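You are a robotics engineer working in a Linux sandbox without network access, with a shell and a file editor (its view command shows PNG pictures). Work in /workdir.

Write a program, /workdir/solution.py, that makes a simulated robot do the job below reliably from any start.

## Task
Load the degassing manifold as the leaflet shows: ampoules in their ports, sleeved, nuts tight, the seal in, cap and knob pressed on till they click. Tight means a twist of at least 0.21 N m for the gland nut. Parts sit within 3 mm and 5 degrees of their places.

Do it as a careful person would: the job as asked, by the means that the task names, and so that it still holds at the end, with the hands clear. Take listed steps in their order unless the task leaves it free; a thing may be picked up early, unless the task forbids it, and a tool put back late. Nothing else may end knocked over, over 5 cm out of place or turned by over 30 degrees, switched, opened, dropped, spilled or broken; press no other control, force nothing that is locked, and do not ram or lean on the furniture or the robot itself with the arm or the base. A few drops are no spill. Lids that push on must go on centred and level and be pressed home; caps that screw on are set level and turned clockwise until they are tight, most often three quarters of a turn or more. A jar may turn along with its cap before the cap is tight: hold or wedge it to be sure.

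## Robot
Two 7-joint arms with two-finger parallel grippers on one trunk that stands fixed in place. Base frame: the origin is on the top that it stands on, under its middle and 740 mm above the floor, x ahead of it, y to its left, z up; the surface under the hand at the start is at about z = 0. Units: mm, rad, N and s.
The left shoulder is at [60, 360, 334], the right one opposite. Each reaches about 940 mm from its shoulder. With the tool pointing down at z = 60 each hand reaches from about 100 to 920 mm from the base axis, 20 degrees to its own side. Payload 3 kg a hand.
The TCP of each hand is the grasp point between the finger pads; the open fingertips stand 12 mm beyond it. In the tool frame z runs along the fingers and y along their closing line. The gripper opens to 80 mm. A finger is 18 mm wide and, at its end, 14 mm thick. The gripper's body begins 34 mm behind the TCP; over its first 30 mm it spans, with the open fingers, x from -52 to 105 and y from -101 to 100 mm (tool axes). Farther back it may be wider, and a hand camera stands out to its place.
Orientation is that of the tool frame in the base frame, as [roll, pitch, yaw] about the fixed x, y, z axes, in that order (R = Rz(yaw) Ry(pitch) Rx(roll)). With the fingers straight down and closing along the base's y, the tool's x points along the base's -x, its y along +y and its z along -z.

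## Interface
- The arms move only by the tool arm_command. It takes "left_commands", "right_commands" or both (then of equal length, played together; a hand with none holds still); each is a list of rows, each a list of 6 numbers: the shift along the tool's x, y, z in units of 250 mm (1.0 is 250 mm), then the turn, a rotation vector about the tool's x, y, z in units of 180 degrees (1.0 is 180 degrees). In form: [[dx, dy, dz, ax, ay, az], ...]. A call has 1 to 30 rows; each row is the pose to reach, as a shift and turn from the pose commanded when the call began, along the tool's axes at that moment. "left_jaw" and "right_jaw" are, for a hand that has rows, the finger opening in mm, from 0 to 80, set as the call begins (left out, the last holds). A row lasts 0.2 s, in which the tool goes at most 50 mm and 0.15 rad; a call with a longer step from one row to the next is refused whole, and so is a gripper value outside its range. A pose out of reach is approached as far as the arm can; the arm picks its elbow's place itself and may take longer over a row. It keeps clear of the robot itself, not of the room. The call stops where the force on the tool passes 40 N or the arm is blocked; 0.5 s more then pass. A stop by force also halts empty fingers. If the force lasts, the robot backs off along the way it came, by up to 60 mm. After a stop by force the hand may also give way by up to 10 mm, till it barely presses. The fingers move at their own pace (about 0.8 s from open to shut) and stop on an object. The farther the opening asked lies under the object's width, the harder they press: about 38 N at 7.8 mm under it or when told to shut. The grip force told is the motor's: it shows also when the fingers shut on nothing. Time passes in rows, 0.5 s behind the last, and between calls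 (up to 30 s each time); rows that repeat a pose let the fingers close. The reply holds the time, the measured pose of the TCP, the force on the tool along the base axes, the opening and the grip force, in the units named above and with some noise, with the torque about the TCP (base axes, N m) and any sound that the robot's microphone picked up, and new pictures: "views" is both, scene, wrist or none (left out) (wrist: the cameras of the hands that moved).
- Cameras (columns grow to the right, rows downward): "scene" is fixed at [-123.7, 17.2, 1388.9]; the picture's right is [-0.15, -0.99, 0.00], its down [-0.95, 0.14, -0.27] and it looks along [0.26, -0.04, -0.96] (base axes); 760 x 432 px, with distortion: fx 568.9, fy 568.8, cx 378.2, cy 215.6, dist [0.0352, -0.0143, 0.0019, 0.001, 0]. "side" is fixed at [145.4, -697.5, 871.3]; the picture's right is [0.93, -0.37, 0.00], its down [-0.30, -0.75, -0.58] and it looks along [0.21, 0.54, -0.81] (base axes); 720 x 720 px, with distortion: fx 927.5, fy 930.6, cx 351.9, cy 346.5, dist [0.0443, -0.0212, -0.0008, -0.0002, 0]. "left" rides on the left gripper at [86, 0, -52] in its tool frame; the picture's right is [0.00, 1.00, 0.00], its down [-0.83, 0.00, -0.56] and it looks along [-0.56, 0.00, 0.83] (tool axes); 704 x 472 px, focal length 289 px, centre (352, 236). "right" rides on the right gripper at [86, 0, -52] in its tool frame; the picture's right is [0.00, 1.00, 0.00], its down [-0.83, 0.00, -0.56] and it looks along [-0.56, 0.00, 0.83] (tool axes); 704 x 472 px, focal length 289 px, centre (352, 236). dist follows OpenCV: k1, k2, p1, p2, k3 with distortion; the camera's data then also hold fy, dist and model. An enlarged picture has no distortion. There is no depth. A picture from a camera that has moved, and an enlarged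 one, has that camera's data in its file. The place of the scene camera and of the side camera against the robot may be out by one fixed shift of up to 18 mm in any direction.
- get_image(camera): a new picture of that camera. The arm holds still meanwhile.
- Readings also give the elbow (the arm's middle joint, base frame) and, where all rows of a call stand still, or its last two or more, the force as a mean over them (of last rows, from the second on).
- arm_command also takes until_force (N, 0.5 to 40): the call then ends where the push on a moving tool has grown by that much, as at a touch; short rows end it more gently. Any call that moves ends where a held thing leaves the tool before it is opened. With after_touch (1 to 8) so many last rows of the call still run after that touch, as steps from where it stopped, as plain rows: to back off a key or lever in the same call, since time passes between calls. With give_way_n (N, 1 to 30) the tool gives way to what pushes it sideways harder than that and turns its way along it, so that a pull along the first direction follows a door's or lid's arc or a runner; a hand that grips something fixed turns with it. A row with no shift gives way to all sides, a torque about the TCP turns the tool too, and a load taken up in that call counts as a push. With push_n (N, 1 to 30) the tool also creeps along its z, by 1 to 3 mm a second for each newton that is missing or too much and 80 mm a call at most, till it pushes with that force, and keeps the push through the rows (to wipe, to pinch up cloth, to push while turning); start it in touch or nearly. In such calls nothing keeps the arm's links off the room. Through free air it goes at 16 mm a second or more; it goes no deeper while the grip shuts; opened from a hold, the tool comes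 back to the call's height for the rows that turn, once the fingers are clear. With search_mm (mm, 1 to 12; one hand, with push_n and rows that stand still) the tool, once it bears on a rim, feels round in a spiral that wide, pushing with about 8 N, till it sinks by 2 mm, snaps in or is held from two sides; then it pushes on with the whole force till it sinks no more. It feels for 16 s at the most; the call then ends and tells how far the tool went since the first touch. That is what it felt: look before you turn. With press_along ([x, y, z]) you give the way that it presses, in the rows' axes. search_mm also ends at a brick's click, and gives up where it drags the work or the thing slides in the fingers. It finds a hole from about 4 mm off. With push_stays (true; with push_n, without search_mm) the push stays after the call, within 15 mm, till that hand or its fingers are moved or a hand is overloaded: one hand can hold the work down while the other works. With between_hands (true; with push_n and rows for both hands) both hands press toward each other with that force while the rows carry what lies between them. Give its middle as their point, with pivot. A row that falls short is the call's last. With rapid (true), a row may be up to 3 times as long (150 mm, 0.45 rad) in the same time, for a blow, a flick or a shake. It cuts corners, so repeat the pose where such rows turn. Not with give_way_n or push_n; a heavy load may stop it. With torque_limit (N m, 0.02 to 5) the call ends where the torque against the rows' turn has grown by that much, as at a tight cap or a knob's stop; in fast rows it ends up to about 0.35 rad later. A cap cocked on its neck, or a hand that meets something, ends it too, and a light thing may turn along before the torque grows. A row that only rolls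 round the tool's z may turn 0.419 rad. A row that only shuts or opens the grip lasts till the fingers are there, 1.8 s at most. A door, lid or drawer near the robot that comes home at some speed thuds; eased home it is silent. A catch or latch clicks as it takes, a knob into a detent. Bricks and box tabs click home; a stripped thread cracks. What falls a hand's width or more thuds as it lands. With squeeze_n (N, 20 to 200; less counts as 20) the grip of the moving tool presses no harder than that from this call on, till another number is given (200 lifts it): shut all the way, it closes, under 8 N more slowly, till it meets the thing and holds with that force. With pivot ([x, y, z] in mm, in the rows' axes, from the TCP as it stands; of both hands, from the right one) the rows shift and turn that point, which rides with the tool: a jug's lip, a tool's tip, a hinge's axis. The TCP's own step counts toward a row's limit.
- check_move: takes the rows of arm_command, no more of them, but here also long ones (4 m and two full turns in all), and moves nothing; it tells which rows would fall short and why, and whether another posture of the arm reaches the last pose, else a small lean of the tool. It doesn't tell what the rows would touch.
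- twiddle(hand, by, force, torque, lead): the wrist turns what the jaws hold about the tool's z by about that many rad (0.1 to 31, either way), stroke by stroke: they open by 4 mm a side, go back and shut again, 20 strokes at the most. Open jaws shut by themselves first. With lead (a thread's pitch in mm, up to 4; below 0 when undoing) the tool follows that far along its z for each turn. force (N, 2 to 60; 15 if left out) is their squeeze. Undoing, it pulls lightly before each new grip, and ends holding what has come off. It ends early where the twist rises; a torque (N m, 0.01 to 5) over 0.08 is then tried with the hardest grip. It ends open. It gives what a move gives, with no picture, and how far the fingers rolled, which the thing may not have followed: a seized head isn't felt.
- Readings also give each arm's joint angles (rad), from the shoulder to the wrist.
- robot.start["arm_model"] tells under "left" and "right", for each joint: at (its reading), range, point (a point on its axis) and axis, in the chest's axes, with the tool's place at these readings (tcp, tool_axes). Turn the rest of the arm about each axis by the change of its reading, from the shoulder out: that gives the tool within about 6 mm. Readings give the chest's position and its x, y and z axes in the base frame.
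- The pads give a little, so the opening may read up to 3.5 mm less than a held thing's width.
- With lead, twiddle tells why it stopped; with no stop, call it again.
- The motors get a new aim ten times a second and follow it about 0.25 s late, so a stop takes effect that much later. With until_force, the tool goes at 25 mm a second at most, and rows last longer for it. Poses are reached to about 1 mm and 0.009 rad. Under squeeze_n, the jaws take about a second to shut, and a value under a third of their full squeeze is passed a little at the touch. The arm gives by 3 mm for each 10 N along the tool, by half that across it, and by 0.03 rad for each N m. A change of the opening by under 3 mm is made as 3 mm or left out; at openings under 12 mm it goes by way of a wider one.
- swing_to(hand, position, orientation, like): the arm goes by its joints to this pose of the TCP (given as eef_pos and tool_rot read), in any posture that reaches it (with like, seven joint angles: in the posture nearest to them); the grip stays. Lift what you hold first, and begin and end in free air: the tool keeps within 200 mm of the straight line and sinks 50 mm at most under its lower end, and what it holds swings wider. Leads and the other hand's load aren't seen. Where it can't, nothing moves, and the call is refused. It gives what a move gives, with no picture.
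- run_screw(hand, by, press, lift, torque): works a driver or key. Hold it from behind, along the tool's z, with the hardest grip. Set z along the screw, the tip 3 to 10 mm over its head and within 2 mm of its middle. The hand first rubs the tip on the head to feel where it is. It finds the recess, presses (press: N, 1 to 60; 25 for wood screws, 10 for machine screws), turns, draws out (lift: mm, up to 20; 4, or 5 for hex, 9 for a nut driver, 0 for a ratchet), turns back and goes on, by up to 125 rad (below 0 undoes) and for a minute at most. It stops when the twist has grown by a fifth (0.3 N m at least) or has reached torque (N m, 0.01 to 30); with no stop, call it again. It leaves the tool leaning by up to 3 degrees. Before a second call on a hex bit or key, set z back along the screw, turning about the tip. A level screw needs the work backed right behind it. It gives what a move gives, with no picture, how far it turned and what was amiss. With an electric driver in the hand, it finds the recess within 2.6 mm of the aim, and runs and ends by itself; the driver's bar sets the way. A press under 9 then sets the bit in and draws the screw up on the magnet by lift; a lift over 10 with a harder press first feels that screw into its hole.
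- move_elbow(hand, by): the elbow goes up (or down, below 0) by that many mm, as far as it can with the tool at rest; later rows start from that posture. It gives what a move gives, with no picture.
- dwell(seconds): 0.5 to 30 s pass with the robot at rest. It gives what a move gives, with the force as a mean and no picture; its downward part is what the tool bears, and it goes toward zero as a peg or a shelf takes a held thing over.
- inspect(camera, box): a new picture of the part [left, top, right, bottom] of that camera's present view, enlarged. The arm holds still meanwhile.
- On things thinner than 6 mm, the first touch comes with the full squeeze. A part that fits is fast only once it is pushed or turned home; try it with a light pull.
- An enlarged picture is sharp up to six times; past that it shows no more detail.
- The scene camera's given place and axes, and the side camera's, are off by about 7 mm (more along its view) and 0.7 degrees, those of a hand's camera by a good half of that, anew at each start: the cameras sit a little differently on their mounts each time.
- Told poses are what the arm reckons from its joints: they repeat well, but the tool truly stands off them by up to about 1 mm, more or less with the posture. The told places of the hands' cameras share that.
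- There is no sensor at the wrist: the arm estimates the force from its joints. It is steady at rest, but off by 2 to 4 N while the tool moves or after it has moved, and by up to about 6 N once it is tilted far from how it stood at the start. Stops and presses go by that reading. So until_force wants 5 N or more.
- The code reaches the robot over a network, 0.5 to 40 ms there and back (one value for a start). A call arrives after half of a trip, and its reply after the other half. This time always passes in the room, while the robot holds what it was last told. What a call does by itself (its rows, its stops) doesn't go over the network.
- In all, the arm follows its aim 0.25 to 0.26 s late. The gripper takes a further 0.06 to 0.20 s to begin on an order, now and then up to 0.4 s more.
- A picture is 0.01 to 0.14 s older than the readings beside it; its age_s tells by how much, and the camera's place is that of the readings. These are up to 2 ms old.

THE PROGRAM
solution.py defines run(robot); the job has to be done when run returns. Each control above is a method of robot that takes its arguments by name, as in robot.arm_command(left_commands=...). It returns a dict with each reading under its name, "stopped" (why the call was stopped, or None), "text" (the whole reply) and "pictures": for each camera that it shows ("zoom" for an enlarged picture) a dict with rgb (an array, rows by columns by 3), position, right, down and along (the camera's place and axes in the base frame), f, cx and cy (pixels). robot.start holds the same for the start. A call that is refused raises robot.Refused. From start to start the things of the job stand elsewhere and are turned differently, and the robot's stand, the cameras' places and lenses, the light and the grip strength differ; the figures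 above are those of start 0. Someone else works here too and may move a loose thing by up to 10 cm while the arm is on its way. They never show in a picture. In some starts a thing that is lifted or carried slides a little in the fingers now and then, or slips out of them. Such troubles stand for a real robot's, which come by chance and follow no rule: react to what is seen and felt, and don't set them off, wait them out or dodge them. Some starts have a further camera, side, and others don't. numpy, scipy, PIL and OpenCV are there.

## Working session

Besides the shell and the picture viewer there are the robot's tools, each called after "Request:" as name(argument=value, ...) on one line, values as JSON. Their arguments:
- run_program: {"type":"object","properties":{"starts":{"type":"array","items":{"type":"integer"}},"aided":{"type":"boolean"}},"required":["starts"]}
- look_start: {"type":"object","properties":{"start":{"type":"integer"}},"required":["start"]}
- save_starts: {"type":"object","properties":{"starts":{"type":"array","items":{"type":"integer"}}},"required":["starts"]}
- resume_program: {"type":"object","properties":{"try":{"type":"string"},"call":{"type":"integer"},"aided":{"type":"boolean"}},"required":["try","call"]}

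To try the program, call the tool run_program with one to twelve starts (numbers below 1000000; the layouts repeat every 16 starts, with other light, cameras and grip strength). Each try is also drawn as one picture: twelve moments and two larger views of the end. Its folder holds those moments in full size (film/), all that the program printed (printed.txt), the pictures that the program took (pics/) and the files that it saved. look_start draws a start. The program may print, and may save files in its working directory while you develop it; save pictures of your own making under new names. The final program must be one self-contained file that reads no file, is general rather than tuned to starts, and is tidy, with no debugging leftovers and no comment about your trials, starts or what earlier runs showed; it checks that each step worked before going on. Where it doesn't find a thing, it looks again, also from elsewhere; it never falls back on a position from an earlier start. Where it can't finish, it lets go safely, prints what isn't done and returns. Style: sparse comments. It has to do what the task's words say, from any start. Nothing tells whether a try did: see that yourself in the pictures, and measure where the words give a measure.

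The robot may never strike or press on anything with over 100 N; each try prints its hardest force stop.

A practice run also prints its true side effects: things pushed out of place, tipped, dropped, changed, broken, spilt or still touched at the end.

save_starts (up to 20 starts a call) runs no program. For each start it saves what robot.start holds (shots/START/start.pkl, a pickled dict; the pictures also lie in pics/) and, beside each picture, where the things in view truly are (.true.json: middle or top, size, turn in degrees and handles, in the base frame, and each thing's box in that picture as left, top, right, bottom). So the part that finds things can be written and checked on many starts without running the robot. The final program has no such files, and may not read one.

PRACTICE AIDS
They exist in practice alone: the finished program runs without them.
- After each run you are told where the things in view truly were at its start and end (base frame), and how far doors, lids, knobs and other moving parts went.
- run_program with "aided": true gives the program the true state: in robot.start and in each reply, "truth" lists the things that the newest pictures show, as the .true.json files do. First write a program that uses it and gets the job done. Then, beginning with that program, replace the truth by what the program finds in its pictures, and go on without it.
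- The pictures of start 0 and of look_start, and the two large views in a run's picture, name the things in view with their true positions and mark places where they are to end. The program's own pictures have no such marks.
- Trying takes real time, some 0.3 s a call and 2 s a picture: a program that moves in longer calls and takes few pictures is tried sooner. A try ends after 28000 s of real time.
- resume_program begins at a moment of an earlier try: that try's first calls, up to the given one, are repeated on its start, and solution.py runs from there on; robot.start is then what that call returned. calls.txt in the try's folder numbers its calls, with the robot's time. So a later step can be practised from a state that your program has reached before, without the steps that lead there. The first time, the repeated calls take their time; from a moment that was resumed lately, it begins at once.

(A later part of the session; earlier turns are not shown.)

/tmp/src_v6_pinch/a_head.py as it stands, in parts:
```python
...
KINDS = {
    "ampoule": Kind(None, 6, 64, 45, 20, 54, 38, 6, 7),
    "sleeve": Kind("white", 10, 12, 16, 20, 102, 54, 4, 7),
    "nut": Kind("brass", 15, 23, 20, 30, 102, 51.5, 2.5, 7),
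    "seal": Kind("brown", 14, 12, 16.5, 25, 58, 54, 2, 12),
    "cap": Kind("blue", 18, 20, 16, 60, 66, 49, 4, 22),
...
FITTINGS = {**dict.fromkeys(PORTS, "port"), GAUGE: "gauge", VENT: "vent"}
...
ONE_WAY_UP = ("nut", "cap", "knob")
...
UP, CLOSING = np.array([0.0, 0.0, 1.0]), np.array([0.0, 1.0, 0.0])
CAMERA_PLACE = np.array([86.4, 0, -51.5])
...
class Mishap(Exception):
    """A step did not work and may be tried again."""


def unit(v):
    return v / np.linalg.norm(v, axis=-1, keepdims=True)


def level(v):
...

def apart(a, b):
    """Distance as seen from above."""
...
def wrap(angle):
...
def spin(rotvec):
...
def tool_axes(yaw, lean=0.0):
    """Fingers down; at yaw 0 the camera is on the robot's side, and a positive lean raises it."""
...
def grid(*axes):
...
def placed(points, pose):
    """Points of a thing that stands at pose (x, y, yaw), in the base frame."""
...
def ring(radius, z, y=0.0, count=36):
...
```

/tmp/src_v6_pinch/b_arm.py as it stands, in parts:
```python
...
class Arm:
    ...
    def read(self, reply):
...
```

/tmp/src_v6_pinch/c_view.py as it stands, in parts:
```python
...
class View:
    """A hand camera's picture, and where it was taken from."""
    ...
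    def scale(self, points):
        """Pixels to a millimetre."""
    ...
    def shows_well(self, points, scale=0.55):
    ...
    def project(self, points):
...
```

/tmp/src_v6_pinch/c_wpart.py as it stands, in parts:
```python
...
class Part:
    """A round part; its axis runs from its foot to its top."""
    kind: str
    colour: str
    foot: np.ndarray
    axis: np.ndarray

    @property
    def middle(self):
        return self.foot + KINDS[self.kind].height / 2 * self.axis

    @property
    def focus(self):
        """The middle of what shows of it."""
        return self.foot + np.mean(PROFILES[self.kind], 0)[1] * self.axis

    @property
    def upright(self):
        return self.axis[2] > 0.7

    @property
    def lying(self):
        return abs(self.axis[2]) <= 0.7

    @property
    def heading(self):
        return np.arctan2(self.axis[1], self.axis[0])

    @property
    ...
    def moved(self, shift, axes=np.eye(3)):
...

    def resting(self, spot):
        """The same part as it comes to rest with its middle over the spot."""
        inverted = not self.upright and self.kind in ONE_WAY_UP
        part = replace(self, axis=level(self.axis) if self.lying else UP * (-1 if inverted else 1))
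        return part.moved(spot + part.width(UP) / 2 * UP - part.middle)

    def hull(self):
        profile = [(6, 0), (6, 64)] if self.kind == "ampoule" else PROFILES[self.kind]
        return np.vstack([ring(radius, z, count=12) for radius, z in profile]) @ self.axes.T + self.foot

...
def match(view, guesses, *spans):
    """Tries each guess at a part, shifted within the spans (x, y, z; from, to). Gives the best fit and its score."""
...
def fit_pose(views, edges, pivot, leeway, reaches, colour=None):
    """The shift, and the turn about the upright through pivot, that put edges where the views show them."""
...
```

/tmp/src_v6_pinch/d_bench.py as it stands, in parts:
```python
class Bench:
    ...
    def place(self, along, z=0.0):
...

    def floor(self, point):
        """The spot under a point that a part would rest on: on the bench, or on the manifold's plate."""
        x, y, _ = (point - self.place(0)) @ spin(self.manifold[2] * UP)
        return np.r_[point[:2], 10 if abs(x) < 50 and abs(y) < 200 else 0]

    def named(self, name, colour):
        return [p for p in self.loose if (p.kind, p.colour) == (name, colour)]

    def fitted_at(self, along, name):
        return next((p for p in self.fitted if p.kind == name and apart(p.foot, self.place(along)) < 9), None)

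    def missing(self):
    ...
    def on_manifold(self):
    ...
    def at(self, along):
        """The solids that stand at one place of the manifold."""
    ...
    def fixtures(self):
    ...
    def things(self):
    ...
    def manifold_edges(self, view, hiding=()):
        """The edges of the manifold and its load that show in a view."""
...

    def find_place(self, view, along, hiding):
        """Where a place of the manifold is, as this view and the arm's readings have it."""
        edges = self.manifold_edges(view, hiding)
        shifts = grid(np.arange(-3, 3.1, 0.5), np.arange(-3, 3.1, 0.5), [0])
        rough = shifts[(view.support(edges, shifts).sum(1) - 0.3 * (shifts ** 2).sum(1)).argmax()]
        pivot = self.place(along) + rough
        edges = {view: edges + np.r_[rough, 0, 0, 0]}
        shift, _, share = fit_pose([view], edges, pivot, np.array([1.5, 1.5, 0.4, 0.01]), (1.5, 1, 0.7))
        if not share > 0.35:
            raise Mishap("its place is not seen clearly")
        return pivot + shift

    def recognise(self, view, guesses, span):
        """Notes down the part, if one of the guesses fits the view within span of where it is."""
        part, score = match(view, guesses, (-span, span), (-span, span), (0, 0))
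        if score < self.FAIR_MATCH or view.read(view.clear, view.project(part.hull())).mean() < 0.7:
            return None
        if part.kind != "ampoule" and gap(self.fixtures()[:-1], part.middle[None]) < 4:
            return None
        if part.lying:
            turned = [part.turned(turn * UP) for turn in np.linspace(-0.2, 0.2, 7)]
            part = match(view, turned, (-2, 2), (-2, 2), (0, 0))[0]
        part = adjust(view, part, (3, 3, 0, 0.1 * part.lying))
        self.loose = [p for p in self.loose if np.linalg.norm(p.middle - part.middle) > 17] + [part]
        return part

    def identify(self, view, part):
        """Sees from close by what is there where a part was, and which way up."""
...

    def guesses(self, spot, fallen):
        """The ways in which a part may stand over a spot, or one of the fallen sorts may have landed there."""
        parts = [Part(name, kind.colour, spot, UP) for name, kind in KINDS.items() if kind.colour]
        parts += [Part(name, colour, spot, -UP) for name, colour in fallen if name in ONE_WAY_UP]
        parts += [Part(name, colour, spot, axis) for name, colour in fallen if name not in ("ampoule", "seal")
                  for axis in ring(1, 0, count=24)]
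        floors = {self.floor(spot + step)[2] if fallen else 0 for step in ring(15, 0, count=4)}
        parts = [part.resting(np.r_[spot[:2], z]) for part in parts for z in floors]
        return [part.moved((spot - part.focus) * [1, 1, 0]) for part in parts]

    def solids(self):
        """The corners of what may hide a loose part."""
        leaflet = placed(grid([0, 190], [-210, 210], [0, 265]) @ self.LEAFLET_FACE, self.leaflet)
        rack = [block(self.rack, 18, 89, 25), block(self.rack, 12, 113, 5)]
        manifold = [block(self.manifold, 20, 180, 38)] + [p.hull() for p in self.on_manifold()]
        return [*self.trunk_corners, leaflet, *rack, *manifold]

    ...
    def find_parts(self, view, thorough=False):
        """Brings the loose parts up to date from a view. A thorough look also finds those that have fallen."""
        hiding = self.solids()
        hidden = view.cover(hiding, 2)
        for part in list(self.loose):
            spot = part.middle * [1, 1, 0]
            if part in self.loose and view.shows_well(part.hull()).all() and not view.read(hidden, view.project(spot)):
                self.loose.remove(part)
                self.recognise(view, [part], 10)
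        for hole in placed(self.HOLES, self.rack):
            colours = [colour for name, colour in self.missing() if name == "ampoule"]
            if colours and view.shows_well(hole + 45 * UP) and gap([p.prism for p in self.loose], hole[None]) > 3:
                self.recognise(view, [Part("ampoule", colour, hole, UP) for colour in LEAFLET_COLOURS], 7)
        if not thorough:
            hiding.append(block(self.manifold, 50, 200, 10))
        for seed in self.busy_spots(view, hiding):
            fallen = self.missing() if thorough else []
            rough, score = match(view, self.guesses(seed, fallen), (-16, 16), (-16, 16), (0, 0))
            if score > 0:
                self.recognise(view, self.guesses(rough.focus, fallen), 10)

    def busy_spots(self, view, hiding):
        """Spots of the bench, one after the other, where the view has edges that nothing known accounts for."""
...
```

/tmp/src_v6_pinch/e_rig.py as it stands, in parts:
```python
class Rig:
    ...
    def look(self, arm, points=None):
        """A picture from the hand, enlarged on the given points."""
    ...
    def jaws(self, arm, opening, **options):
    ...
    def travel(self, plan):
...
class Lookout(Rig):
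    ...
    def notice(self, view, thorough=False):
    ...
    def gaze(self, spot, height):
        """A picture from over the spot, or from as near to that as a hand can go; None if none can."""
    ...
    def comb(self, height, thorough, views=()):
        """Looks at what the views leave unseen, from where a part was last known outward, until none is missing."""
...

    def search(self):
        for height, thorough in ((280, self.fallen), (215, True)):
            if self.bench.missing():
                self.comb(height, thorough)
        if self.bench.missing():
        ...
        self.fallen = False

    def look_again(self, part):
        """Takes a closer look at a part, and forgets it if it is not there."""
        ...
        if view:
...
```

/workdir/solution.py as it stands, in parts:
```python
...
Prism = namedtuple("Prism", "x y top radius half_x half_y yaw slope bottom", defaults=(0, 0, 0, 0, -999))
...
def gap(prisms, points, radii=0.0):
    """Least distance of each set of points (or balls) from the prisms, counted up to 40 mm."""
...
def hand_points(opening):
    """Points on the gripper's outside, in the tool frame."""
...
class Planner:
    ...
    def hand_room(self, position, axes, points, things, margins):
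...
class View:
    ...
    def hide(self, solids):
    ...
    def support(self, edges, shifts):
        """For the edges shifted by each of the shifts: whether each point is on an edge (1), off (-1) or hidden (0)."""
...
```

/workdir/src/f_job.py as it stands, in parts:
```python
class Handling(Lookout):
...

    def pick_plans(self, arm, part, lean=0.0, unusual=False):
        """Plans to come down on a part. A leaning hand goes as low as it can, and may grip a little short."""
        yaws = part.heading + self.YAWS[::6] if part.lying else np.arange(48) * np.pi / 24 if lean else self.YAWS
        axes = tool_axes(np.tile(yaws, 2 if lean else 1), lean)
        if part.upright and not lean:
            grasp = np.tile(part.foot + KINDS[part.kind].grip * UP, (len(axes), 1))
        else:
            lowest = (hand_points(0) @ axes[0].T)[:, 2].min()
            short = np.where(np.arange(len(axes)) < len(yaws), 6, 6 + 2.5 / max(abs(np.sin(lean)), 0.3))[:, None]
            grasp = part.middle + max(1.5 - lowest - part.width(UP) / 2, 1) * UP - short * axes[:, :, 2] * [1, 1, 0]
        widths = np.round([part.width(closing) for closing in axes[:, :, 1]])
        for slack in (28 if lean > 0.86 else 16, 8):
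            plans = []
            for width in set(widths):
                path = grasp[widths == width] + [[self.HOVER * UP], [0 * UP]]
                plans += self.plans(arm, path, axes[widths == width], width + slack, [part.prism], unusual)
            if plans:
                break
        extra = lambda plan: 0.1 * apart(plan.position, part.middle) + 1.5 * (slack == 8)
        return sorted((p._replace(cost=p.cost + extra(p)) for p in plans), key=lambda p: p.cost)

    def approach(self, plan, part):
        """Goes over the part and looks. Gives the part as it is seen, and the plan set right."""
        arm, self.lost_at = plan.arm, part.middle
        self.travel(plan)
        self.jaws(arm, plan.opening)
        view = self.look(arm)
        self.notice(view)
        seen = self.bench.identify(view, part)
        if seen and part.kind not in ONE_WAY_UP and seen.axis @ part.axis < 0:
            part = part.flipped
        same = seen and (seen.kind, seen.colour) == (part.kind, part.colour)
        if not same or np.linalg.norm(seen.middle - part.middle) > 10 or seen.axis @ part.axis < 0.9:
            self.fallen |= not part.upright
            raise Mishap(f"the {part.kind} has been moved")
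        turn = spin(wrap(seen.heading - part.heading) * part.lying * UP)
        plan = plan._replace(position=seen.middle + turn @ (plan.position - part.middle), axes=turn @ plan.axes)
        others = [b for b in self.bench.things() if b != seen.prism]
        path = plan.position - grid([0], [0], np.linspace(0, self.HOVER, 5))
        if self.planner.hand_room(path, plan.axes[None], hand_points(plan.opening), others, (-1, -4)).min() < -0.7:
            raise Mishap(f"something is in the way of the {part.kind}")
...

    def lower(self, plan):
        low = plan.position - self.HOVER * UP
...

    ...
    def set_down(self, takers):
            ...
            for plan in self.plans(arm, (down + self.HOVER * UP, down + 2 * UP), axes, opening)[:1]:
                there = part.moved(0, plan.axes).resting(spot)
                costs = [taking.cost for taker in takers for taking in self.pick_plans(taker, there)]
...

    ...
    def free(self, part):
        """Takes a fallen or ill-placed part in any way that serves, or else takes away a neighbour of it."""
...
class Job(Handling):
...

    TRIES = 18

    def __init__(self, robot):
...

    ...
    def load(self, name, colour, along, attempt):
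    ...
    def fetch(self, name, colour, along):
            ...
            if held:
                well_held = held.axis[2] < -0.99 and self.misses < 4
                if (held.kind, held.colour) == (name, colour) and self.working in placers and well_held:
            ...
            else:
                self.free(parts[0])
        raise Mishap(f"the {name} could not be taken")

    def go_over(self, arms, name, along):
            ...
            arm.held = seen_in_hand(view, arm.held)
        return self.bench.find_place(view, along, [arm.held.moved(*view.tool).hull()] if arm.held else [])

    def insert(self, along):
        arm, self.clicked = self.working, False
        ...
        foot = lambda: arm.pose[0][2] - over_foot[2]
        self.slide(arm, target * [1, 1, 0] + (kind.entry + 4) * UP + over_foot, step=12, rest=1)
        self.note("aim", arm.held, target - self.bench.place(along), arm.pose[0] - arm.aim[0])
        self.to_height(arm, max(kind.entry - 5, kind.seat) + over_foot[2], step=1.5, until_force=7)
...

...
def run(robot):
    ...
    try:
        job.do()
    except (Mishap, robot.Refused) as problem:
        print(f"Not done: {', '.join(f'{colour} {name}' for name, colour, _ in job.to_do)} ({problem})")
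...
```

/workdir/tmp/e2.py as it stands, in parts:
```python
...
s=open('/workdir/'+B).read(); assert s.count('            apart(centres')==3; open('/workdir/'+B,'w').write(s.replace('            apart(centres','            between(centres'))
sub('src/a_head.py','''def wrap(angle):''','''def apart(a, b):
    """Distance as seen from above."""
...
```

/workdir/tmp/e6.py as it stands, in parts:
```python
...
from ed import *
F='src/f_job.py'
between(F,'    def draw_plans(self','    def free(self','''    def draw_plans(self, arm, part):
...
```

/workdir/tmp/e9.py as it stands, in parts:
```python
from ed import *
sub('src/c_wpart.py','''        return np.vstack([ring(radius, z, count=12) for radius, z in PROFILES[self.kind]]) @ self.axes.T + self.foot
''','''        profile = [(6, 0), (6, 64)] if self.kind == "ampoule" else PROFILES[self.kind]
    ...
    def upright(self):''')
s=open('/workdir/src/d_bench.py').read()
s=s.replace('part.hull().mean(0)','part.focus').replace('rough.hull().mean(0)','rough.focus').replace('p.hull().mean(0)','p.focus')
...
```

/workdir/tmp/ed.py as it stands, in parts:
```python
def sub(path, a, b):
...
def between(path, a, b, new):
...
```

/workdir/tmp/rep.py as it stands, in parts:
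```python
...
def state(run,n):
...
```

```bash
cd /workdir && cat > tmp/v1.py <<'EOF'
import sys; sys.path.insert(0,'/workdir/tmp')
from rep import *
import cv2
L=pickle.load(open('/workdir/runs/048_start202/log.pkl','rb'))
j=state('048_start202',700)
def view_of(e,j):
    arm=next(a for a in j.arms if a.side==e['side']); arm.pose=e['pose']; arm.width=e['width']; arm.cast=e['cast']; arm.mount=e['mount']
    pic=dict(e['pic']); pic['rgb']=cv2.imdecode(pic['rgb'],1); return g.View(pic,arm),pic['rgb']
if __name__=='__main__':
    P=np.array([243,318,47.]); tiles=[]
    for e in L:
        if e['n']>668:
            v,rgb=view_of(e,j); 
            if v.shows_well(P[None],0.9)[0]:
                x,y=v.project(P).astype(int); s=v.scale(P); r=int(55*s)
                if x>r and y>r and len(tiles)<8:
                    tiles.append(cv2.resize(rgb[y-r:y+r,x-r:x+r],(300,300),interpolation=cv2.INTER_CUBIC)[...,::-1]); print(e['n'],e['by'],round(s,2),np.round(v.position))
    while len(tiles)<8: tiles.append(np.zeros((300,300,3),np.uint8))
    cv2.imwrite('/workdir/tmp/o.png',np.vstack([np.hstack(tiles[:4]),np.hstack(tiles[4:])]))
EOF
python3 tmp/v1.py; awk '/== load seal/{f=1} f' runs/048_start202/out.txt | head -9 | cut -c1-200; sed -n 663,672p runs/048_start202/calls.txt; cat runs/048_start202/printed.txt | head -3
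```

```text
672 gaze 1.31 [283. 338. 278.]
675 gaze 1.17 [158. 410. 278.]
748 gaze 1.66 [183. 317. 214.]
755 gaze 1.57 [ 94. 220. 213.]
825 gaze 1.37 [292. 355. 272.]
829 gaze 1.17 [140. 284. 278.]
899 gaze 1.69 [196. 337. 214.]
903 gaze 1.6 [107. 223. 214.]
656 950.9 == load seal brown 155 0 cpu 123.0
657 953.9   swing True right [ 436. -174.  331.] [ 0.46 -0.39 -0.    2.48 -0.    1.05 -0.85]
658 955.6   swing True right [ 436. -174.   72.] [ 0.46  0.21 -0.    2.65 -0.    0.28 -0.85]
660 956.9 approach <brown seal [ 436.3 -174.4    0. ] [0. 0. 1.]> <brown seal [ 436.6 -174.9    0. ] [0. 0. 1.]> <right cost 4.5 at [ 437. -175.   72.] z [ 0.  0. -1.] y [-0.97  0.26  0.  ] open 44.0>
665 963.7 picked <brown seal [-0.3 -0.  16.5] [-0.  0. -1.]> 26.3
666 967.6   swing True right [ 436. -174.  331.] [ 0.46 -0.39 -0.    2.48 -0.    1.05 -0.85]
667 970.2   swing True right [286. 223. 223.] [ 0.33  0.65  1.03  1.79 -0.6   1.15 -0.99]
668 971.9 swing_to ['stopped (right hand): the held thing left the tool; the commanded pose']
669 973.4 MISHAP load 0 the part slipped out of the fingers
663 973.4 s dwell
664 977.2 s swing_to
665 978.0 s arm_command
666 978.0 s get_image
667 981.2 s swing_to
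668 981.9 s arm_command
669 981.9 s get_image
670 989.0 s swing_to
671 989.8 s arm_command
672 989.8 s get_image
Not done: brown seal, blue cap, orange knob (it cannot find the seal)
```

View /workdir/tmp/o.png

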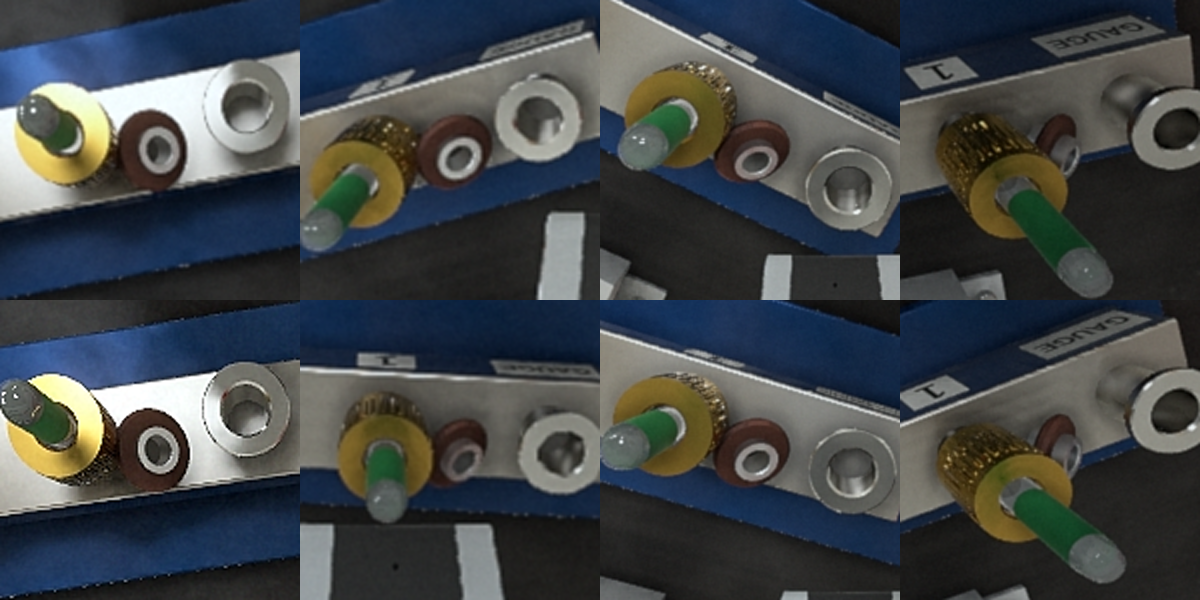

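```bash
cd /workdir && ls runs/048_start202 | head; cat > tmp/slips.py <<'EOF'
import glob,re,numpy as np
n=0;tot=0
for f in sorted(glob.glob('/workdir/runs/0[2-9]*/out.txt')):
    L=open(f).read().split('\n')
    sv=[l for l in L if ' survey ' in l]
    if not sv: continue
    tot+=1
    M=np.array(re.search(r'survey \[([^\]]*)\]',sv[0]).group(1).split(),float)
    for i,l in enumerate(L):
        if 'MISHAP' in l and 'slipped' in l:
            pk=next((x for x in L[i::-1] if ' picked ' in x),''); kind=re.search(r'<\w+ (\w+)',pk).group(1) if pk else '?'
            t=float(l.split()[1])-float(pk.split()[1]) if pk else 0
            how=next((x.split()[2] for x in L[i-1:i-3:-1] if 'left the tool' in x),'-')
            ap=next((x for x in L[i:] if ' approach ' in x and f' {kind} ' in x),None)
            ag=next((x for x in L[i:i+40] if ' again ' in x and f' {kind} ' in x),None)
            x=ag or ap
            m=x and re.search(r'<\w+ \w+ \[([^\]]*)\] \[([^\]]*)\]',x)
            if m: p=np.array(m.group(1).split(),float); a=np.array(m.group(2).split(),float); print(f.split('/')[3],kind,how,round(t,1),np.round(p-[M[0],M[1],0]).astype(int),a[2],'again' if ag else '')
            else: print(f.split('/')[3],kind,how,round(t,1),'never')
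            n+=1
print(n,tot)
EOF
python3 tmp/slips.py
```

```text
calls.txt
film
film.png
log.pkl
out.txt
pics
printed.txt
solution.py
020_start33 nut arm_command 68.8 [  17 -389   15] 0.0 
020_start35 nut swing_to 3.1 [-145 -155    0] 1.0 
024_start36 sleeve arm_command 26.6 never
024_start40 nut swing_to 3.2 [-111 -110   15] 0.0 
024_start40 nut arm_command 23.1 [ -97 -132   15] 0.0 
024_start40 seal swing_to 4.2 [131 343   0] 1.0 
024_start44 sleeve swing_to 3.3 [-186   40    0] 1.0 
036_start42 sleeve swing_to 13.9 [275 247  10] 0.0 again
036_start42 nut swing_to 3.3 [ 135 -248    0] 1.0 
036_start42 seal swing_to 6.1 [ 80 144   0] 1.0 
036_start58 nut swing_to 5.7 [ -86 -320   15] 0.0 again
039_start55 knob arm_command 31.1 [125 200   0] 1.0 
039_start55 nut arm_command 26.5 [-182 -284    0] 1.0 
039_start58 nut arm_command 44.7 [ 111 -284    0] 1.0 
039_start60 seal swing_to 3.1 [  99 -215    0] 1.0 
040_start54 sleeve swing_to 2.8 [-54 346   0] 1.0 
044_start106 sleeve - 22.4 never
045_start105 sleeve arm_command 24.2 never
045_start105 nut arm_command 78.9 [ -44 -286    0] 1.0 
045_start66 knob - 8.8 never
048_start202 nut arm_command 86.7 [  -9 -296    0] 1.0 
048_start202 seal swing_to 9.7 never
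048_start210 ? arm_command 0 never
048_start224 nut arm_command 95.9 [ 109 -426    0] 1.0 
048_start230 nut arm_command 90.9 never
25 70
```

```bash
cd /workdir && grep -n -B6 -A3 "held up" runs/048_start222/out.txt | cut -c1-250; echo; grep -n -B5 -A4 "held up" runs/048_start224/out.txt | cut -c1-330; echo; grep -n -B7 -A9 "did not go home" runs/048_start224/out.txt | cut -c1-250; echo; grep -B8 -A8 "thumb" runs/048_start222/out.txt | cut -c1-200; grep -h FORCE runs/048_start2{24,27,30}/out.txt | cut -c1-400
```

```text
26-68 112.5   swing True right [ 399. -368.  480.] [-0.09 -0.58 -0.01  2.23  0.12  1.66  0.15]
27-69 113.5   swing True right [ 370. -330.  550.] [ 0.1  -0.72  0.    2.16  0.    1.7   0.1 ]
28-70 116.2   swing True left [ 250. -144.  194.] [ 0.6   0.29  0.7   2.12 -0.49  1.   -0.99]
29-71 118.0   swing True left [ 210. -302.   75.] [ 0.72  0.94  0.76  1.63 -0.78  0.91 -1.62]
30-73 119.1 approach <brass nut [ 209.7 -302.1    0. ] [0. 0. 1.]> <brass nut [ 208.8 -301.8    0. ] [0. 0. 1.]> <left cost 2.1 at [ 209. -302.   75.] z [ 0.  0. -1.] y [-0.26 -0.97  0.  ] open 46.0>
31-75 121.6 arm_command ['left hand out of reach, approached as far as the arm can: row 4 (row 4']
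32:75 121.6 MISHAP clear_corners 0 the left arm was held up
33-75 121.6 free <brass nut [ 208.8 -301.8    0. ] [0. 0. 1.]> <left cost 1.5 at [ 210. -301.   71.] z [-0.26 -0.15 -0.96] y [ 0.5  -0.87  0.  ] open 46.0>
34-76 124.8   swing True left [ 209. -301.   72.] [ 0.77  0.9   0.67  1.63 -0.58  0.85 -1.58]
35-77 126.3   swing True left [ 210. -301.   71.] [ 0.91  0.78  0.44  1.75 -0.01  0.61 -1.39]

134-293 389.3 w 30.4 2 0.41 27.0
135-294 390.2 w 29.4 2 -0.01 22.8
136-295 391.1 w 30.7 3 0.28 27.9
137-297 FORCE arm_command ['stopped in row 1 (left hand): the force on the tool passed its limit at 40 N (the readings are from after the stop); the commanded pose is now the measured one'] [284.9  43.9  72.3] [ 1.06  0.15 -0.09  2.75  0.06  0.24  0.12] [ 0.5 -0.6  0.6] goal 0
138-297 392.7 arm_command ['stopped in row 1 (left hand): the force on the tool passed its limit a']
139:297 392.7 MISHAP load 0 the left arm was held up
140-298 393.8 == load nut brass 93 1 cpu 33.5
141-299 395.1   swing True left [286.  45. 152.] [ 1.06 -0.12 -0.12  2.76 -0.03  0.5   0.18]
142-300 397.6   swing True left [370. 330. 550.] [ 0.1  -0.72  0.    2.16 -0.    1.7   0.1 ]
143-301 399.9   swing True right [286.  43. 148.] [ 1.06  0.08  0.    2.53 -0.    0.54 -0.77]

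267-577 804.8   swing True left [ 186. -142.   71.] [ 1.32  0.39  0.    2.33 -0.    0.42  1.06]
268-579 805.7 approach <orange knob [ 186.4 -142.     0. ] [0. 0. 1.]> <orange knob [ 186.3 -142.6    0. ] [0. 0. 1.]> <left cost 2.2 at [ 186. -143.   71.] z [ 0.  0. -1.] y [0.26 0.97 0.  ] open 46.0>
269-584 812.4 picked <orange knob [ 0.  -0.  15.7] [ 0.  0. -1.]> 28.8
270-585 813.9   swing True left [ 261. -189.  119.] [ 1.22  0.42  0.    2.09 -0.    0.63  0.57]
271-586 814.8   swing True left [ 286. -205.  108.] [ 1.19  0.5   0.    2.   -0.    0.65  0.4 ]
272-589 816.8 aim <orange knob [-0.3  0.2 15.6] [ 0.  0. -1.]> [-2.15  2.31 -0.38] [ 0.02 -0.18 -0.28]
273-590 818.7 seated [ 0.12 -0.18 64.12] [0.3, 0.6, 0.6] False
274:590 818.7 MISHAP load 0 the knob did not go home
275-591 819.9 == load knob orange -155 1 cpu 54.2
276-592 821.4   swing True left [ 286. -205.  108.] [ 1.19  0.5   0.    2.   -0.    0.65 -0.12]
277-595 823.4 aim <orange knob [-0.3  0.3 15.6] [ 0.  0. -1.]> [-2.19  2.04 -0.38] [0.09 0.27 0.12]
278-597 832.0 arm_command ['the left tool went since the first touch: [-0.6, 0.8, 0.2]', 'stopped in row 3 (left hand): it sank and bears again, or is held from']
279-598 834.2 arm_command ['heard: snap']
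280-598 834.2 seated [-0.21  0.57 53.82] [0.8, 0.6, 0.7] True
281-601 836.2 verify 0.7639832718166135
282-602 839.0   swing True left [370. 330. 550.] [ 0.1  -0.72  0.    2.16 -0.    1.7   0.1 ]
283-END

581 803.4 approach <orange knob [460.8 -25.3   0. ] [0. 0. 1.]> <orange knob [459.9 -25.3   0. ] [0. 0. 1.]> <left cost 1.9 at [460. -25.  71.] z [ 0.  0. -1.] y [0.5  0.87 0.  ] open 46.0>
586 810.5 picked <orange knob [-0.3  0.  16. ] [-0. -0. -1.]> 29.1
587 812.7   swing True left [ 366. -273.  229.] [ 1.11  0.57  0.01  1.52 -0.01  1.05 -0.38]
588 814.0   swing True left [ 335. -355.  108.] [ 1.2   0.97 -0.    1.14  0.    1.02 -0.63]
591 816.0 aim <orange knob [-0.3  0.1 15.9] [-0. -0. -1.]> [-0.97  0.53 -0.43] [ 0.23 -0.2   0.06]
593 821.0 seated [ 0.23 -0.4  54.56] [0.1, 0.8, 2.2] False
596 823.8   swing True left [ 335. -355.  108.] [ 1.2   0.97 -0.    1.14  0.    1.02 -0.63]
601 833.7 arm_command ['heard: snap']
601 833.7 thumb -0.09999999999999432 [-0.7, 1.7, 0.9] True
605 836.8 verify 0.6431397230184187
606 838.4   swing True left [ 366. -273.  229.] [ 1.11  0.57  0.01  1.52 -0.01  1.05 -0.38]
607 841.2   swing True left [370. 330. 550.] [ 0.1  -0.72  0.    2.16  0.    1.7   0.1 ]
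END
287 FORCE arm_command ['stopped in row 2 (left hand): the force on the tool passed its limit at 40 N (the readings are from after the stop); the commanded pose is now the measured one'] [285.9  43.8  72.1] [ 0.64  0.16  0.27  2.75 -0.18  0.24 -2.25] [ 1.2  1.  -0.5] goal 0
297 FORCE arm_command ['stopped in row 1 (left hand): the force on the tool passed its limit at 40 N (the readings are from after the stop); the commanded pose is now the measured one'] [284.9  43.9  72.3] [ 1.06  0.15 -0.09  2.75  0.06  0.24  0.12] [ 0.5 -0.6  0.6] goal 0
376 FORCE arm_command ['stopped in row 2 (left hand): the force on the tool passed its limit at 40 N (the readings are from after the stop); the commanded pose is now the measured one'] [285.5 -16.7  71.9] [ 0.93  0.25  0.09  2.59 -0.07  0.31 -1.19] [0.1 0.5 0.7] goal 0
377 FORCE arm_command ['stopped in row 2 (left hand): the force on the tool passed its limit at 40 N (the readings are from after the stop); the commanded pose is now the measured one'] [285.5 -16.7  71.9] [ 0.91  0.25  0.11  2.59 -0.08  0.31 -1.28] [0.5 0.6 1.2] goal 0
500 FORCE arm_command ['stopped in row 2 (left hand): the force on the tool passed its limit at 40 N (the readings are from after the stop); the commanded pose is now the measured one'] [335.  -92.7  72.3] [ 0.86  0.42  0.15  2.28 -0.14  0.45 -1.3 ] [ 0.2 -0.4  0.4] goal 0
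271 FORCE arm_command ['stopped in row 2 (left hand): the force on the tool passed its limit at 40 N (the readings are from after the stop); the commanded pose is now the measured one'] [337.3  -7.4  71.5] [ 1.34  0.31 -0.36  2.52  0.3   0.35  0.3 ] [-2.7 -0.2 -1.1] goal 0
398 FORCE arm_command ['stopped in row 2 (left hand): the force on the tool passed its limit at 40 N (the readings are from after the stop); the commanded pose is now the measured one'] [ 336.9 -129.7   71.5] [ 1.81  0.65 -0.73  2.12  0.73  0.65  0.78] [-1.7  2.  -0.6] goal 0
431 FORCE arm_command ['stopped in row 5 (left hand): the force on the tool passed its limit at 40 N (the readings are from after the stop); the commanded pose is now the measured one'] [ 335.9 -191.4   71.5] [ 1.06  0.59  0.05  1.95 -0.05  0.6  -0.96] [1.1 1.9 0.9] goal 0
```

```bash
cd /workdir && cat runs/0[34]*/out.txt | grep -o "heard: [a-z ,]*" | sort | uniq -c; python3 - <<'EOF'
import glob,re,numpy as np
A=[]
for f in sorted(glob.glob('/workdir/runs/0[34]*/out.txt')):
    for l in open(f):
        m=re.search(r' aim <\w+ (\w+) \[[^\]]*\] \[[^\]]*\]> \[([^\]]*)\]',l)
        if m: A.append((f.split('/')[3],m.group(1),np.array(m.group(2).split(),float)))
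d=np.array([abs(a[2][:2]).max() for a in A]); print(len(A),np.percentile(d,[50,90,99,100]))
for i in np.argsort(-d)[:8]: print(A[i])
EOF
```

```text
      1 heard: pop
     97 heard: snap
      4 heard: thud
781 [0.53 1.15 2.21 3.69]
('044_start77', 'knob', array([-3.69,  1.6 , -0.26]))
('044_start71', 'knob', array([-3.26,  0.82, -0.38]))
('045_start79', 'knob', array([-3.21,  0.14, -0.37]))
('048_start224', 'cap', array([ 0.29,  2.98, -0.08]))
('048_start224', 'seal', array([ 0.3 ,  2.69, -0.21]))
('048_start203', 'knob', array([-2.54,  0.96, -0.52]))
('048_start224', 'knob', array([-2.15,  2.31, -0.38]))
('044_start77', 'nut', array([-2.25,  1.65, -0.26]))
```

```bash
cd /workdir && rm -rf /tmp/src_v7 && cp -r src /tmp/src_v7 && cp solution.py /tmp/solution_048.py && cat > tmp/e7.py <<'EOF'
import sys; sys.path.insert(0,'/workdir/tmp')
from ed import *
sub('src/a_head.py','''    """A step did not work and may be tried again."""
''','''    """A step did not work and may be tried again."""


class Impasse(Exception):
    """The job cannot go on."""
''')
F='src/c_wpart.py'
sub(F,'return self.axis[2] > 0.7','return self.axis[2] > 0.97')
sub(F,'''        return abs(self.axis[2]) <= 0.7
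''','''        """Whether it lies on its side or leans on something."""
        return abs(self.axis[2]) <= 0.97
''')
between(F,'''    @property
    def prism(self)''','''    @property
    def axes''','''    @property
    def settled(self):
        """The same part as it settles on a flat top."""
        inverted = self.axis[2] < 0 and self.kind in ONE_WAY_UP
        return replace(self, axis=level(self.axis) if abs(self.axis[2]) < 0.7 else UP * (-1 if inverted else 1))

    @property
    def prism(self):
        radius, (x, y, top) = KINDS[self.kind].radius, self.middle + self.width(UP) / 2 * UP
        if self.lying:
            return Prism(x, y, top, 0, self.width(level(self.axis)) / 2, radius, self.heading)
        return Prism(x, y, top, radius)

''')
between(F,'    def resting(self','    def hull(','''    def resting(self, spot):
        """The same part, set down with its middle over the spot."""
        return self.moved(spot + self.width(UP) / 2 * UP - self.middle)

''')
F='src/d_bench.py'
between(F,'    def floor(self','    def named(','''    def floor(self, point):
        """The spot under a point that a part would rest on."""
        tops = [b.top for b in self.fixtures() if b.top < point[2] and gap([b], point[None] * [1, 1, 0]) < 0]
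        return np.r_[point[:2], max(tops, default=0)]

    def perches(self):
        """Spots on the manifold's bar and on the rack where a fallen part may have stayed."""
        return np.vstack([placed(grid([0], np.arange(-124, 125, 62), [48]), self.manifold),
                          placed(grid([0], np.arange(-84, 85, 42), [35]), self.rack)])

''')
between(F,'    def find_place(self','    def recognise(','''    def find_place(self, view, along, hiding):
        """Sets the manifold, which may have shifted, where this view and the arm's readings have one of its places."""
        edges = self.manifold_edges(view, hiding)
        shifts = grid(np.arange(-6, 6.1, 0.5), np.arange(-6, 6.1, 0.5), [0])
        rough = shifts[(view.support(edges, shifts).sum(1) - 0.3 * (shifts ** 2).sum(1)).argmax()]
        pivot = self.place(along) + rough
        edges = {view: edges + np.r_[rough, 0, 0, 0]}
        shift, _, share = fit_pose([view], edges, pivot, np.array([1.5, 1.5, 0.4, 0.01]), (1.5, 1, 0.7))
        if not share > 0.35:
            raise Mishap("its place is not seen clearly")
        shift = (rough + shift) * [1, 1, 0]
        self.manifold, self.fitted = self.manifold + shift, [p.moved(shift) for p in self.fitted]

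''')
sub(F,'''        if part.kind != "ampoule" and gap(self.fixtures()[:-1], part.middle[None]) < 4:
''','''        solids = self.fixtures()[:-1] + [b for along in FITTINGS for b in self.at(along)]
        if part.kind != "ampoule" and gap(solids, part.middle[None]) < 4:
''')
between(F,'    def guesses(self','    def solids(','''    def guesses(self, spot, fallen):
        """The ways in which a part may stand over a spot, or one of the fallen sorts may have landed there."""
        floors = {self.floor(spot + step)[2] if fallen else 0 for step in ring(15, 0, count=4)}
        parts = [Part(name, kind.colour, spot, UP) for name, kind in KINDS.items() if kind.colour]
        for name, colour in fallen:
            tilts = [] if name == "ampoule" or not any(floors) else [0.45, 0.9]
            axes = [axis for tilt in tilts for axis in ring(np.sin(tilt), np.cos(tilt), count=12)]
            axes += [-axis for axis in (UP, *axes) if name in ONE_WAY_UP]
            axes += [axis for axis in ring(1, 0, count=24) if name not in ("ampoule", "seal")]
            parts += [Part(name, colour, spot, axis) for axis in axes]
        parts = [part.resting(np.r_[spot[:2], z]) for part in parts for z in floors]
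        return [part.moved((spot - part.focus) * [1, 1, 0]) for part in parts]

''')
sub(F,'''        for seed in self.busy_spots(view, hiding):
            fallen = self.missing() if thorough else []
            rough, score = match(view, self.guesses(seed, fallen), (-16, 16), (-16, 16), (0, 0))
            if score > 0:
                self.recognise(view, self.guesses(rough.focus, fallen), 10)
''','''        for spot in self.busy_spots(view, hiding):
            self.examine(view, spot, self.missing() if thorough else [])

    def examine(self, view, spot, fallen):
        rough, score = match(view, self.guesses(spot, fallen), (-16, 16), (-16, 16), (0, 0))
        if score > 0:
            self.recognise(view, self.guesses(rough.focus, fallen), 10)
''')
F='src/e_rig.py'
between(F,'    def search(self','    def look_again(','''    def check_perches(self, reach):
        """Looks on top of the manifold and the rack, that far round where a part was last known."""
        for spot in sorted(self.bench.perches(), key=lambda spot: apart(spot, self.lost_at)):
            view = self.bench.missing() and apart(spot, self.lost_at) < reach and self.gaze(spot, 210)
            if view:
                view.hide([p.hull() for p in self.bench.on_manifold() + self.bench.loose])
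                self.bench.examine(view, spot, self.bench.missing())

    def search(self):
        for stage, (height, reach) in enumerate([(280, 60), (215, 1000), (250, 0), (200, 1000)]):
            if self.bench.missing():
                self.comb(height, self.fallen or stage > 0)
                self.check_perches(reach)
        if self.bench.missing():
            raise Impasse("it cannot find the " + " or the ".join(name for name, _ in self.bench.missing()))
        self.fallen = False

''')
F='src/f_job.py'
between(F,'    def pick_plans(self','    def lower(','''    def pick_plans(self, arm, part, lean=0.0, unusual=False):
        """Plans to come down on a part. A leaning hand goes as low as it can, and may grip a little short."""
        def extra(plan):
            sight = np.linspace(part.focus, plan.position + plan.axes @ CAMERA_PLACE, 30)[3:]
            return 0.1 * apart(plan.position, part.middle) + 1.5 * (slack == 8) + 6 * (gap(others, sight) < 2)

        others = [b for b in self.bench.things() if b != part.prism]
        yaws = part.heading + (np.arange(48) * np.pi / 24 if lean else self.YAWS)
        along = abs(tool_axes(yaws)[:, :, 1] @ part.axis)
        yaws = yaws[(along < 0.12) | (along > 0.995)]
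        axes = tool_axes(np.tile(yaws, 2 if lean else 1), lean)
        if part.upright and not lean:
            grasp = np.tile(part.foot + KINDS[part.kind].grip * UP, (len(axes), 1))
        else:
            floor = part.middle[2] - part.width(UP) / 2
            lowest = floor + 1.5 + (floor > 3) - (hand_points(0) @ axes[0].T)[:, 2].min()
            short = np.where(np.arange(len(axes)) < len(yaws), 6, 6 + 2.5 / max(abs(np.sin(lean)), 0.3))[:, None]
            grasp = part.middle + max(lowest - part.middle[2], 1) * UP - short * axes[:, :, 2] * [1, 1, 0]
        widths = np.round([part.width(closing) for closing in axes[:, :, 1]])
        for slack in (28 if lean > 0.86 else 16, 8):
            plans = []
            for width in set(widths):
                path = grasp[widths == width] + [[self.HOVER * UP], [0 * UP]]
                plans += self.plans(arm, path, axes[widths == width], width + slack, [part.prism], unusual)
            if plans:
                break
        return sorted((p._replace(cost=p.cost + extra(p)) for p in plans), key=lambda p: p.cost)

    def approach(self, plan, part):
        """Goes over the part and looks. Gives the part as it is seen, and the plan set right."""
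        arm, self.lost_at = plan.arm, part.middle
        self.travel(plan)
        self.jaws(arm, plan.opening)
        view = self.look(arm)
        self.notice(view)
        seen = self.bench.identify(view, part)
        if seen and part.kind not in ONE_WAY_UP and seen.axis @ part.axis < 0:
            part = part.flipped
        same = seen and (seen.kind, seen.colour) == (part.kind, part.colour) and seen.axis @ part.axis > 0.92
        turn = wrap(seen.heading - part.heading) if same and part.lying else 0
        if not same or abs(turn) > 0.45 or np.linalg.norm(seen.middle - part.middle) > 10:
            self.fallen |= not part.upright or part.foot[2] > 3
            self.shunned += [] if seen else [plan.q]
            raise Mishap(f"the {part.kind} has been moved")
        turn = spin(turn * UP)
        plan = plan._replace(position=seen.middle + turn @ (plan.position - part.middle), axes=turn @ plan.axes)
        others = [b for b in self.bench.things() if b != seen.prism]
        path = plan.position - grid([0], [0], np.linspace(0, self.HOVER, 5))
        if self.planner.hand_room(path, plan.axes[None], hand_points(plan.opening), others, (-1, -4)).min() < -0.7:
            raise Mishap(f"something is in the way of the {part.kind}")
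        return plan, seen

''')
sub(F,'part.moved(0, plan.axes).resting(spot)','part.moved(0, plan.axes).settled.resting(spot)')
sub(F,'''        return self.bench.find_place(view, along, [arm.held.moved(*view.tool).hull()] if arm.held else [])
''','''        self.bench.find_place(view, along, [arm.held.moved(*view.tool).hull()] if arm.held else [])
        return self.bench.place(along)
''')
s=open('/workdir/'+F).read(); s=s.replace('target * [1, 1, 0]','target').replace('arm.held, target - self.bench.place(along), ','arm.held, self.bench.manifold, '); open('/workdir/'+F,'w').write(s)
sub(F,'''                self.free(parts[0])
''','''                self.misses = self.MISSES
                self.free(parts[0])
''')
sub(F,'self.misses < 4','self.misses < self.MISSES')
sub(F,'    TRIES = 18\n','    # Tries at one step, and tries at fitting a part before it is set down and taken anew.\n    TRIES, MISSES = 18, 4\n')
sub(F,'except (Mishap, robot.Refused) as problem:','except (Mishap, Impasse, robot.Refused) as problem:')
EOF
python3 tmp/e7.py && bash dev/build.sh && python3 tmp/lint.py; bash dev/build.sh log; cat > tmp/p1.py <<'EOF'
import sys; sys.path.insert(0,'/workdir/tmp')
from v1 import *
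for n in (672,675,748,755,825,829,899,903):
    e=next(e for e in L if e['n']==n); j=state('048_start202',n); v,_=view_of(e,j); b=j.bench; t=time.time()
    v.hide([p.hull() for p in b.on_manifold()+b.loose]); out=[]
    for spot in b.perches():
        if v.shows_well(spot[None])[0]:
            r,s=g.match(v,b.guesses(spot,b.missing()),(-16,16),(-16,16),(0,0)); out.append(f'{r.kind}{s:.2f}')
            if b.missing(): b.examine(v,spot,b.missing())
    print(n,out,b.named('seal','brown'),len(b.loose),round(time.time()-t,1))
j=state('048_start202',700); e=next(e for e in L if e['n']==748); v,_=view_of(e,j); b=j.bench; b.examine(v,b.perches()[4],b.missing()); p=b.named('seal','brown')[0]
for lean in (*j.LEANS,*j.UTMOST_LEANS):
    for arm in j.arms: print(lean,(j.pick_plans(arm,p,lean) or j.pick_plans(arm,p,lean,True))[:1])
EOF
python3 tmp/p1.py
```

```text
1699 solution.py
unused def run
unused var withdraw attempt
1762 solution.py
672 ['sleeve-0.04', 'sleeve0.02', 'seal0.96', 'sleeve0.04', 'sleeve0.04', 'sleeve-0.02', 'sleeve-0.05', 'sleeve-0.01'] [<brown seal [243.2 316.1  44.1] [0.14 0.41 0.9 ]>] 3 2.3
675 ['sleeve0.10', 'seal1.04', 'sleeve0.22', 'sleeve0.24', 'sleeve0.27', 'sleeve0.23'] [<brown seal [238.5 315.7  49. ] [0.39 0.68 0.62]>] 3 1.8
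748 ['sleeve-0.07', 'seal1.02', 'sleeve0.03', 'sleeve0.00', 'sleeve-0.03', 'sleeve0.09'] [<brown seal [240.9 316.7  44.1] [0.2  0.39 0.9 ]>] 3 1.6
755 ['sleeve0.13', 'sleeve-0.23', 'seal0.47'] [] 2 1.8
825 ['sleeve0.04', 'seal1.10', 'knob0.03', 'sleeve0.02', 'sleeve0.05', 'sleeve-0.05', 'sleeve0.18'] [<brown seal [242.6 316.5  44.1] [0.14 0.41 0.9 ]>] 3 1.9
829 ['sleeve0.00', 'sleeve-0.13', 'cap-0.17', 'seal0.92', 'sleeve0.15', 'sleeve0.20', 'sleeve-0.00'] [<brown seal [241.2 316.   44.1] [0.15 0.41 0.9 ]>] 3 2.8
899 ['sleeve0.07', 'seal1.00', 'sleeve0.06', 'sleeve0.08', 'sleeve0.03', 'sleeve-0.03'] [<brown seal [241.8 316.7  44.1] [0.17 0.4  0.9 ]>] 3 1.7
903 ['sleeve0.09', 'sleeve-0.29', 'seal0.41', 'sleeve0.05'] [] 2 2.8
0.0 []
0.0 []
0.3 []
0.3 []
-0.3 []
-0.3 []
-0.45 []
-0.45 []
0.6 []
0.6 []
0.75 []
0.75 []
0.85 []
0.85 []
0.9 []
0.9 []
-0.56 []
-0.56 []
0.95 []
0.95 []
```

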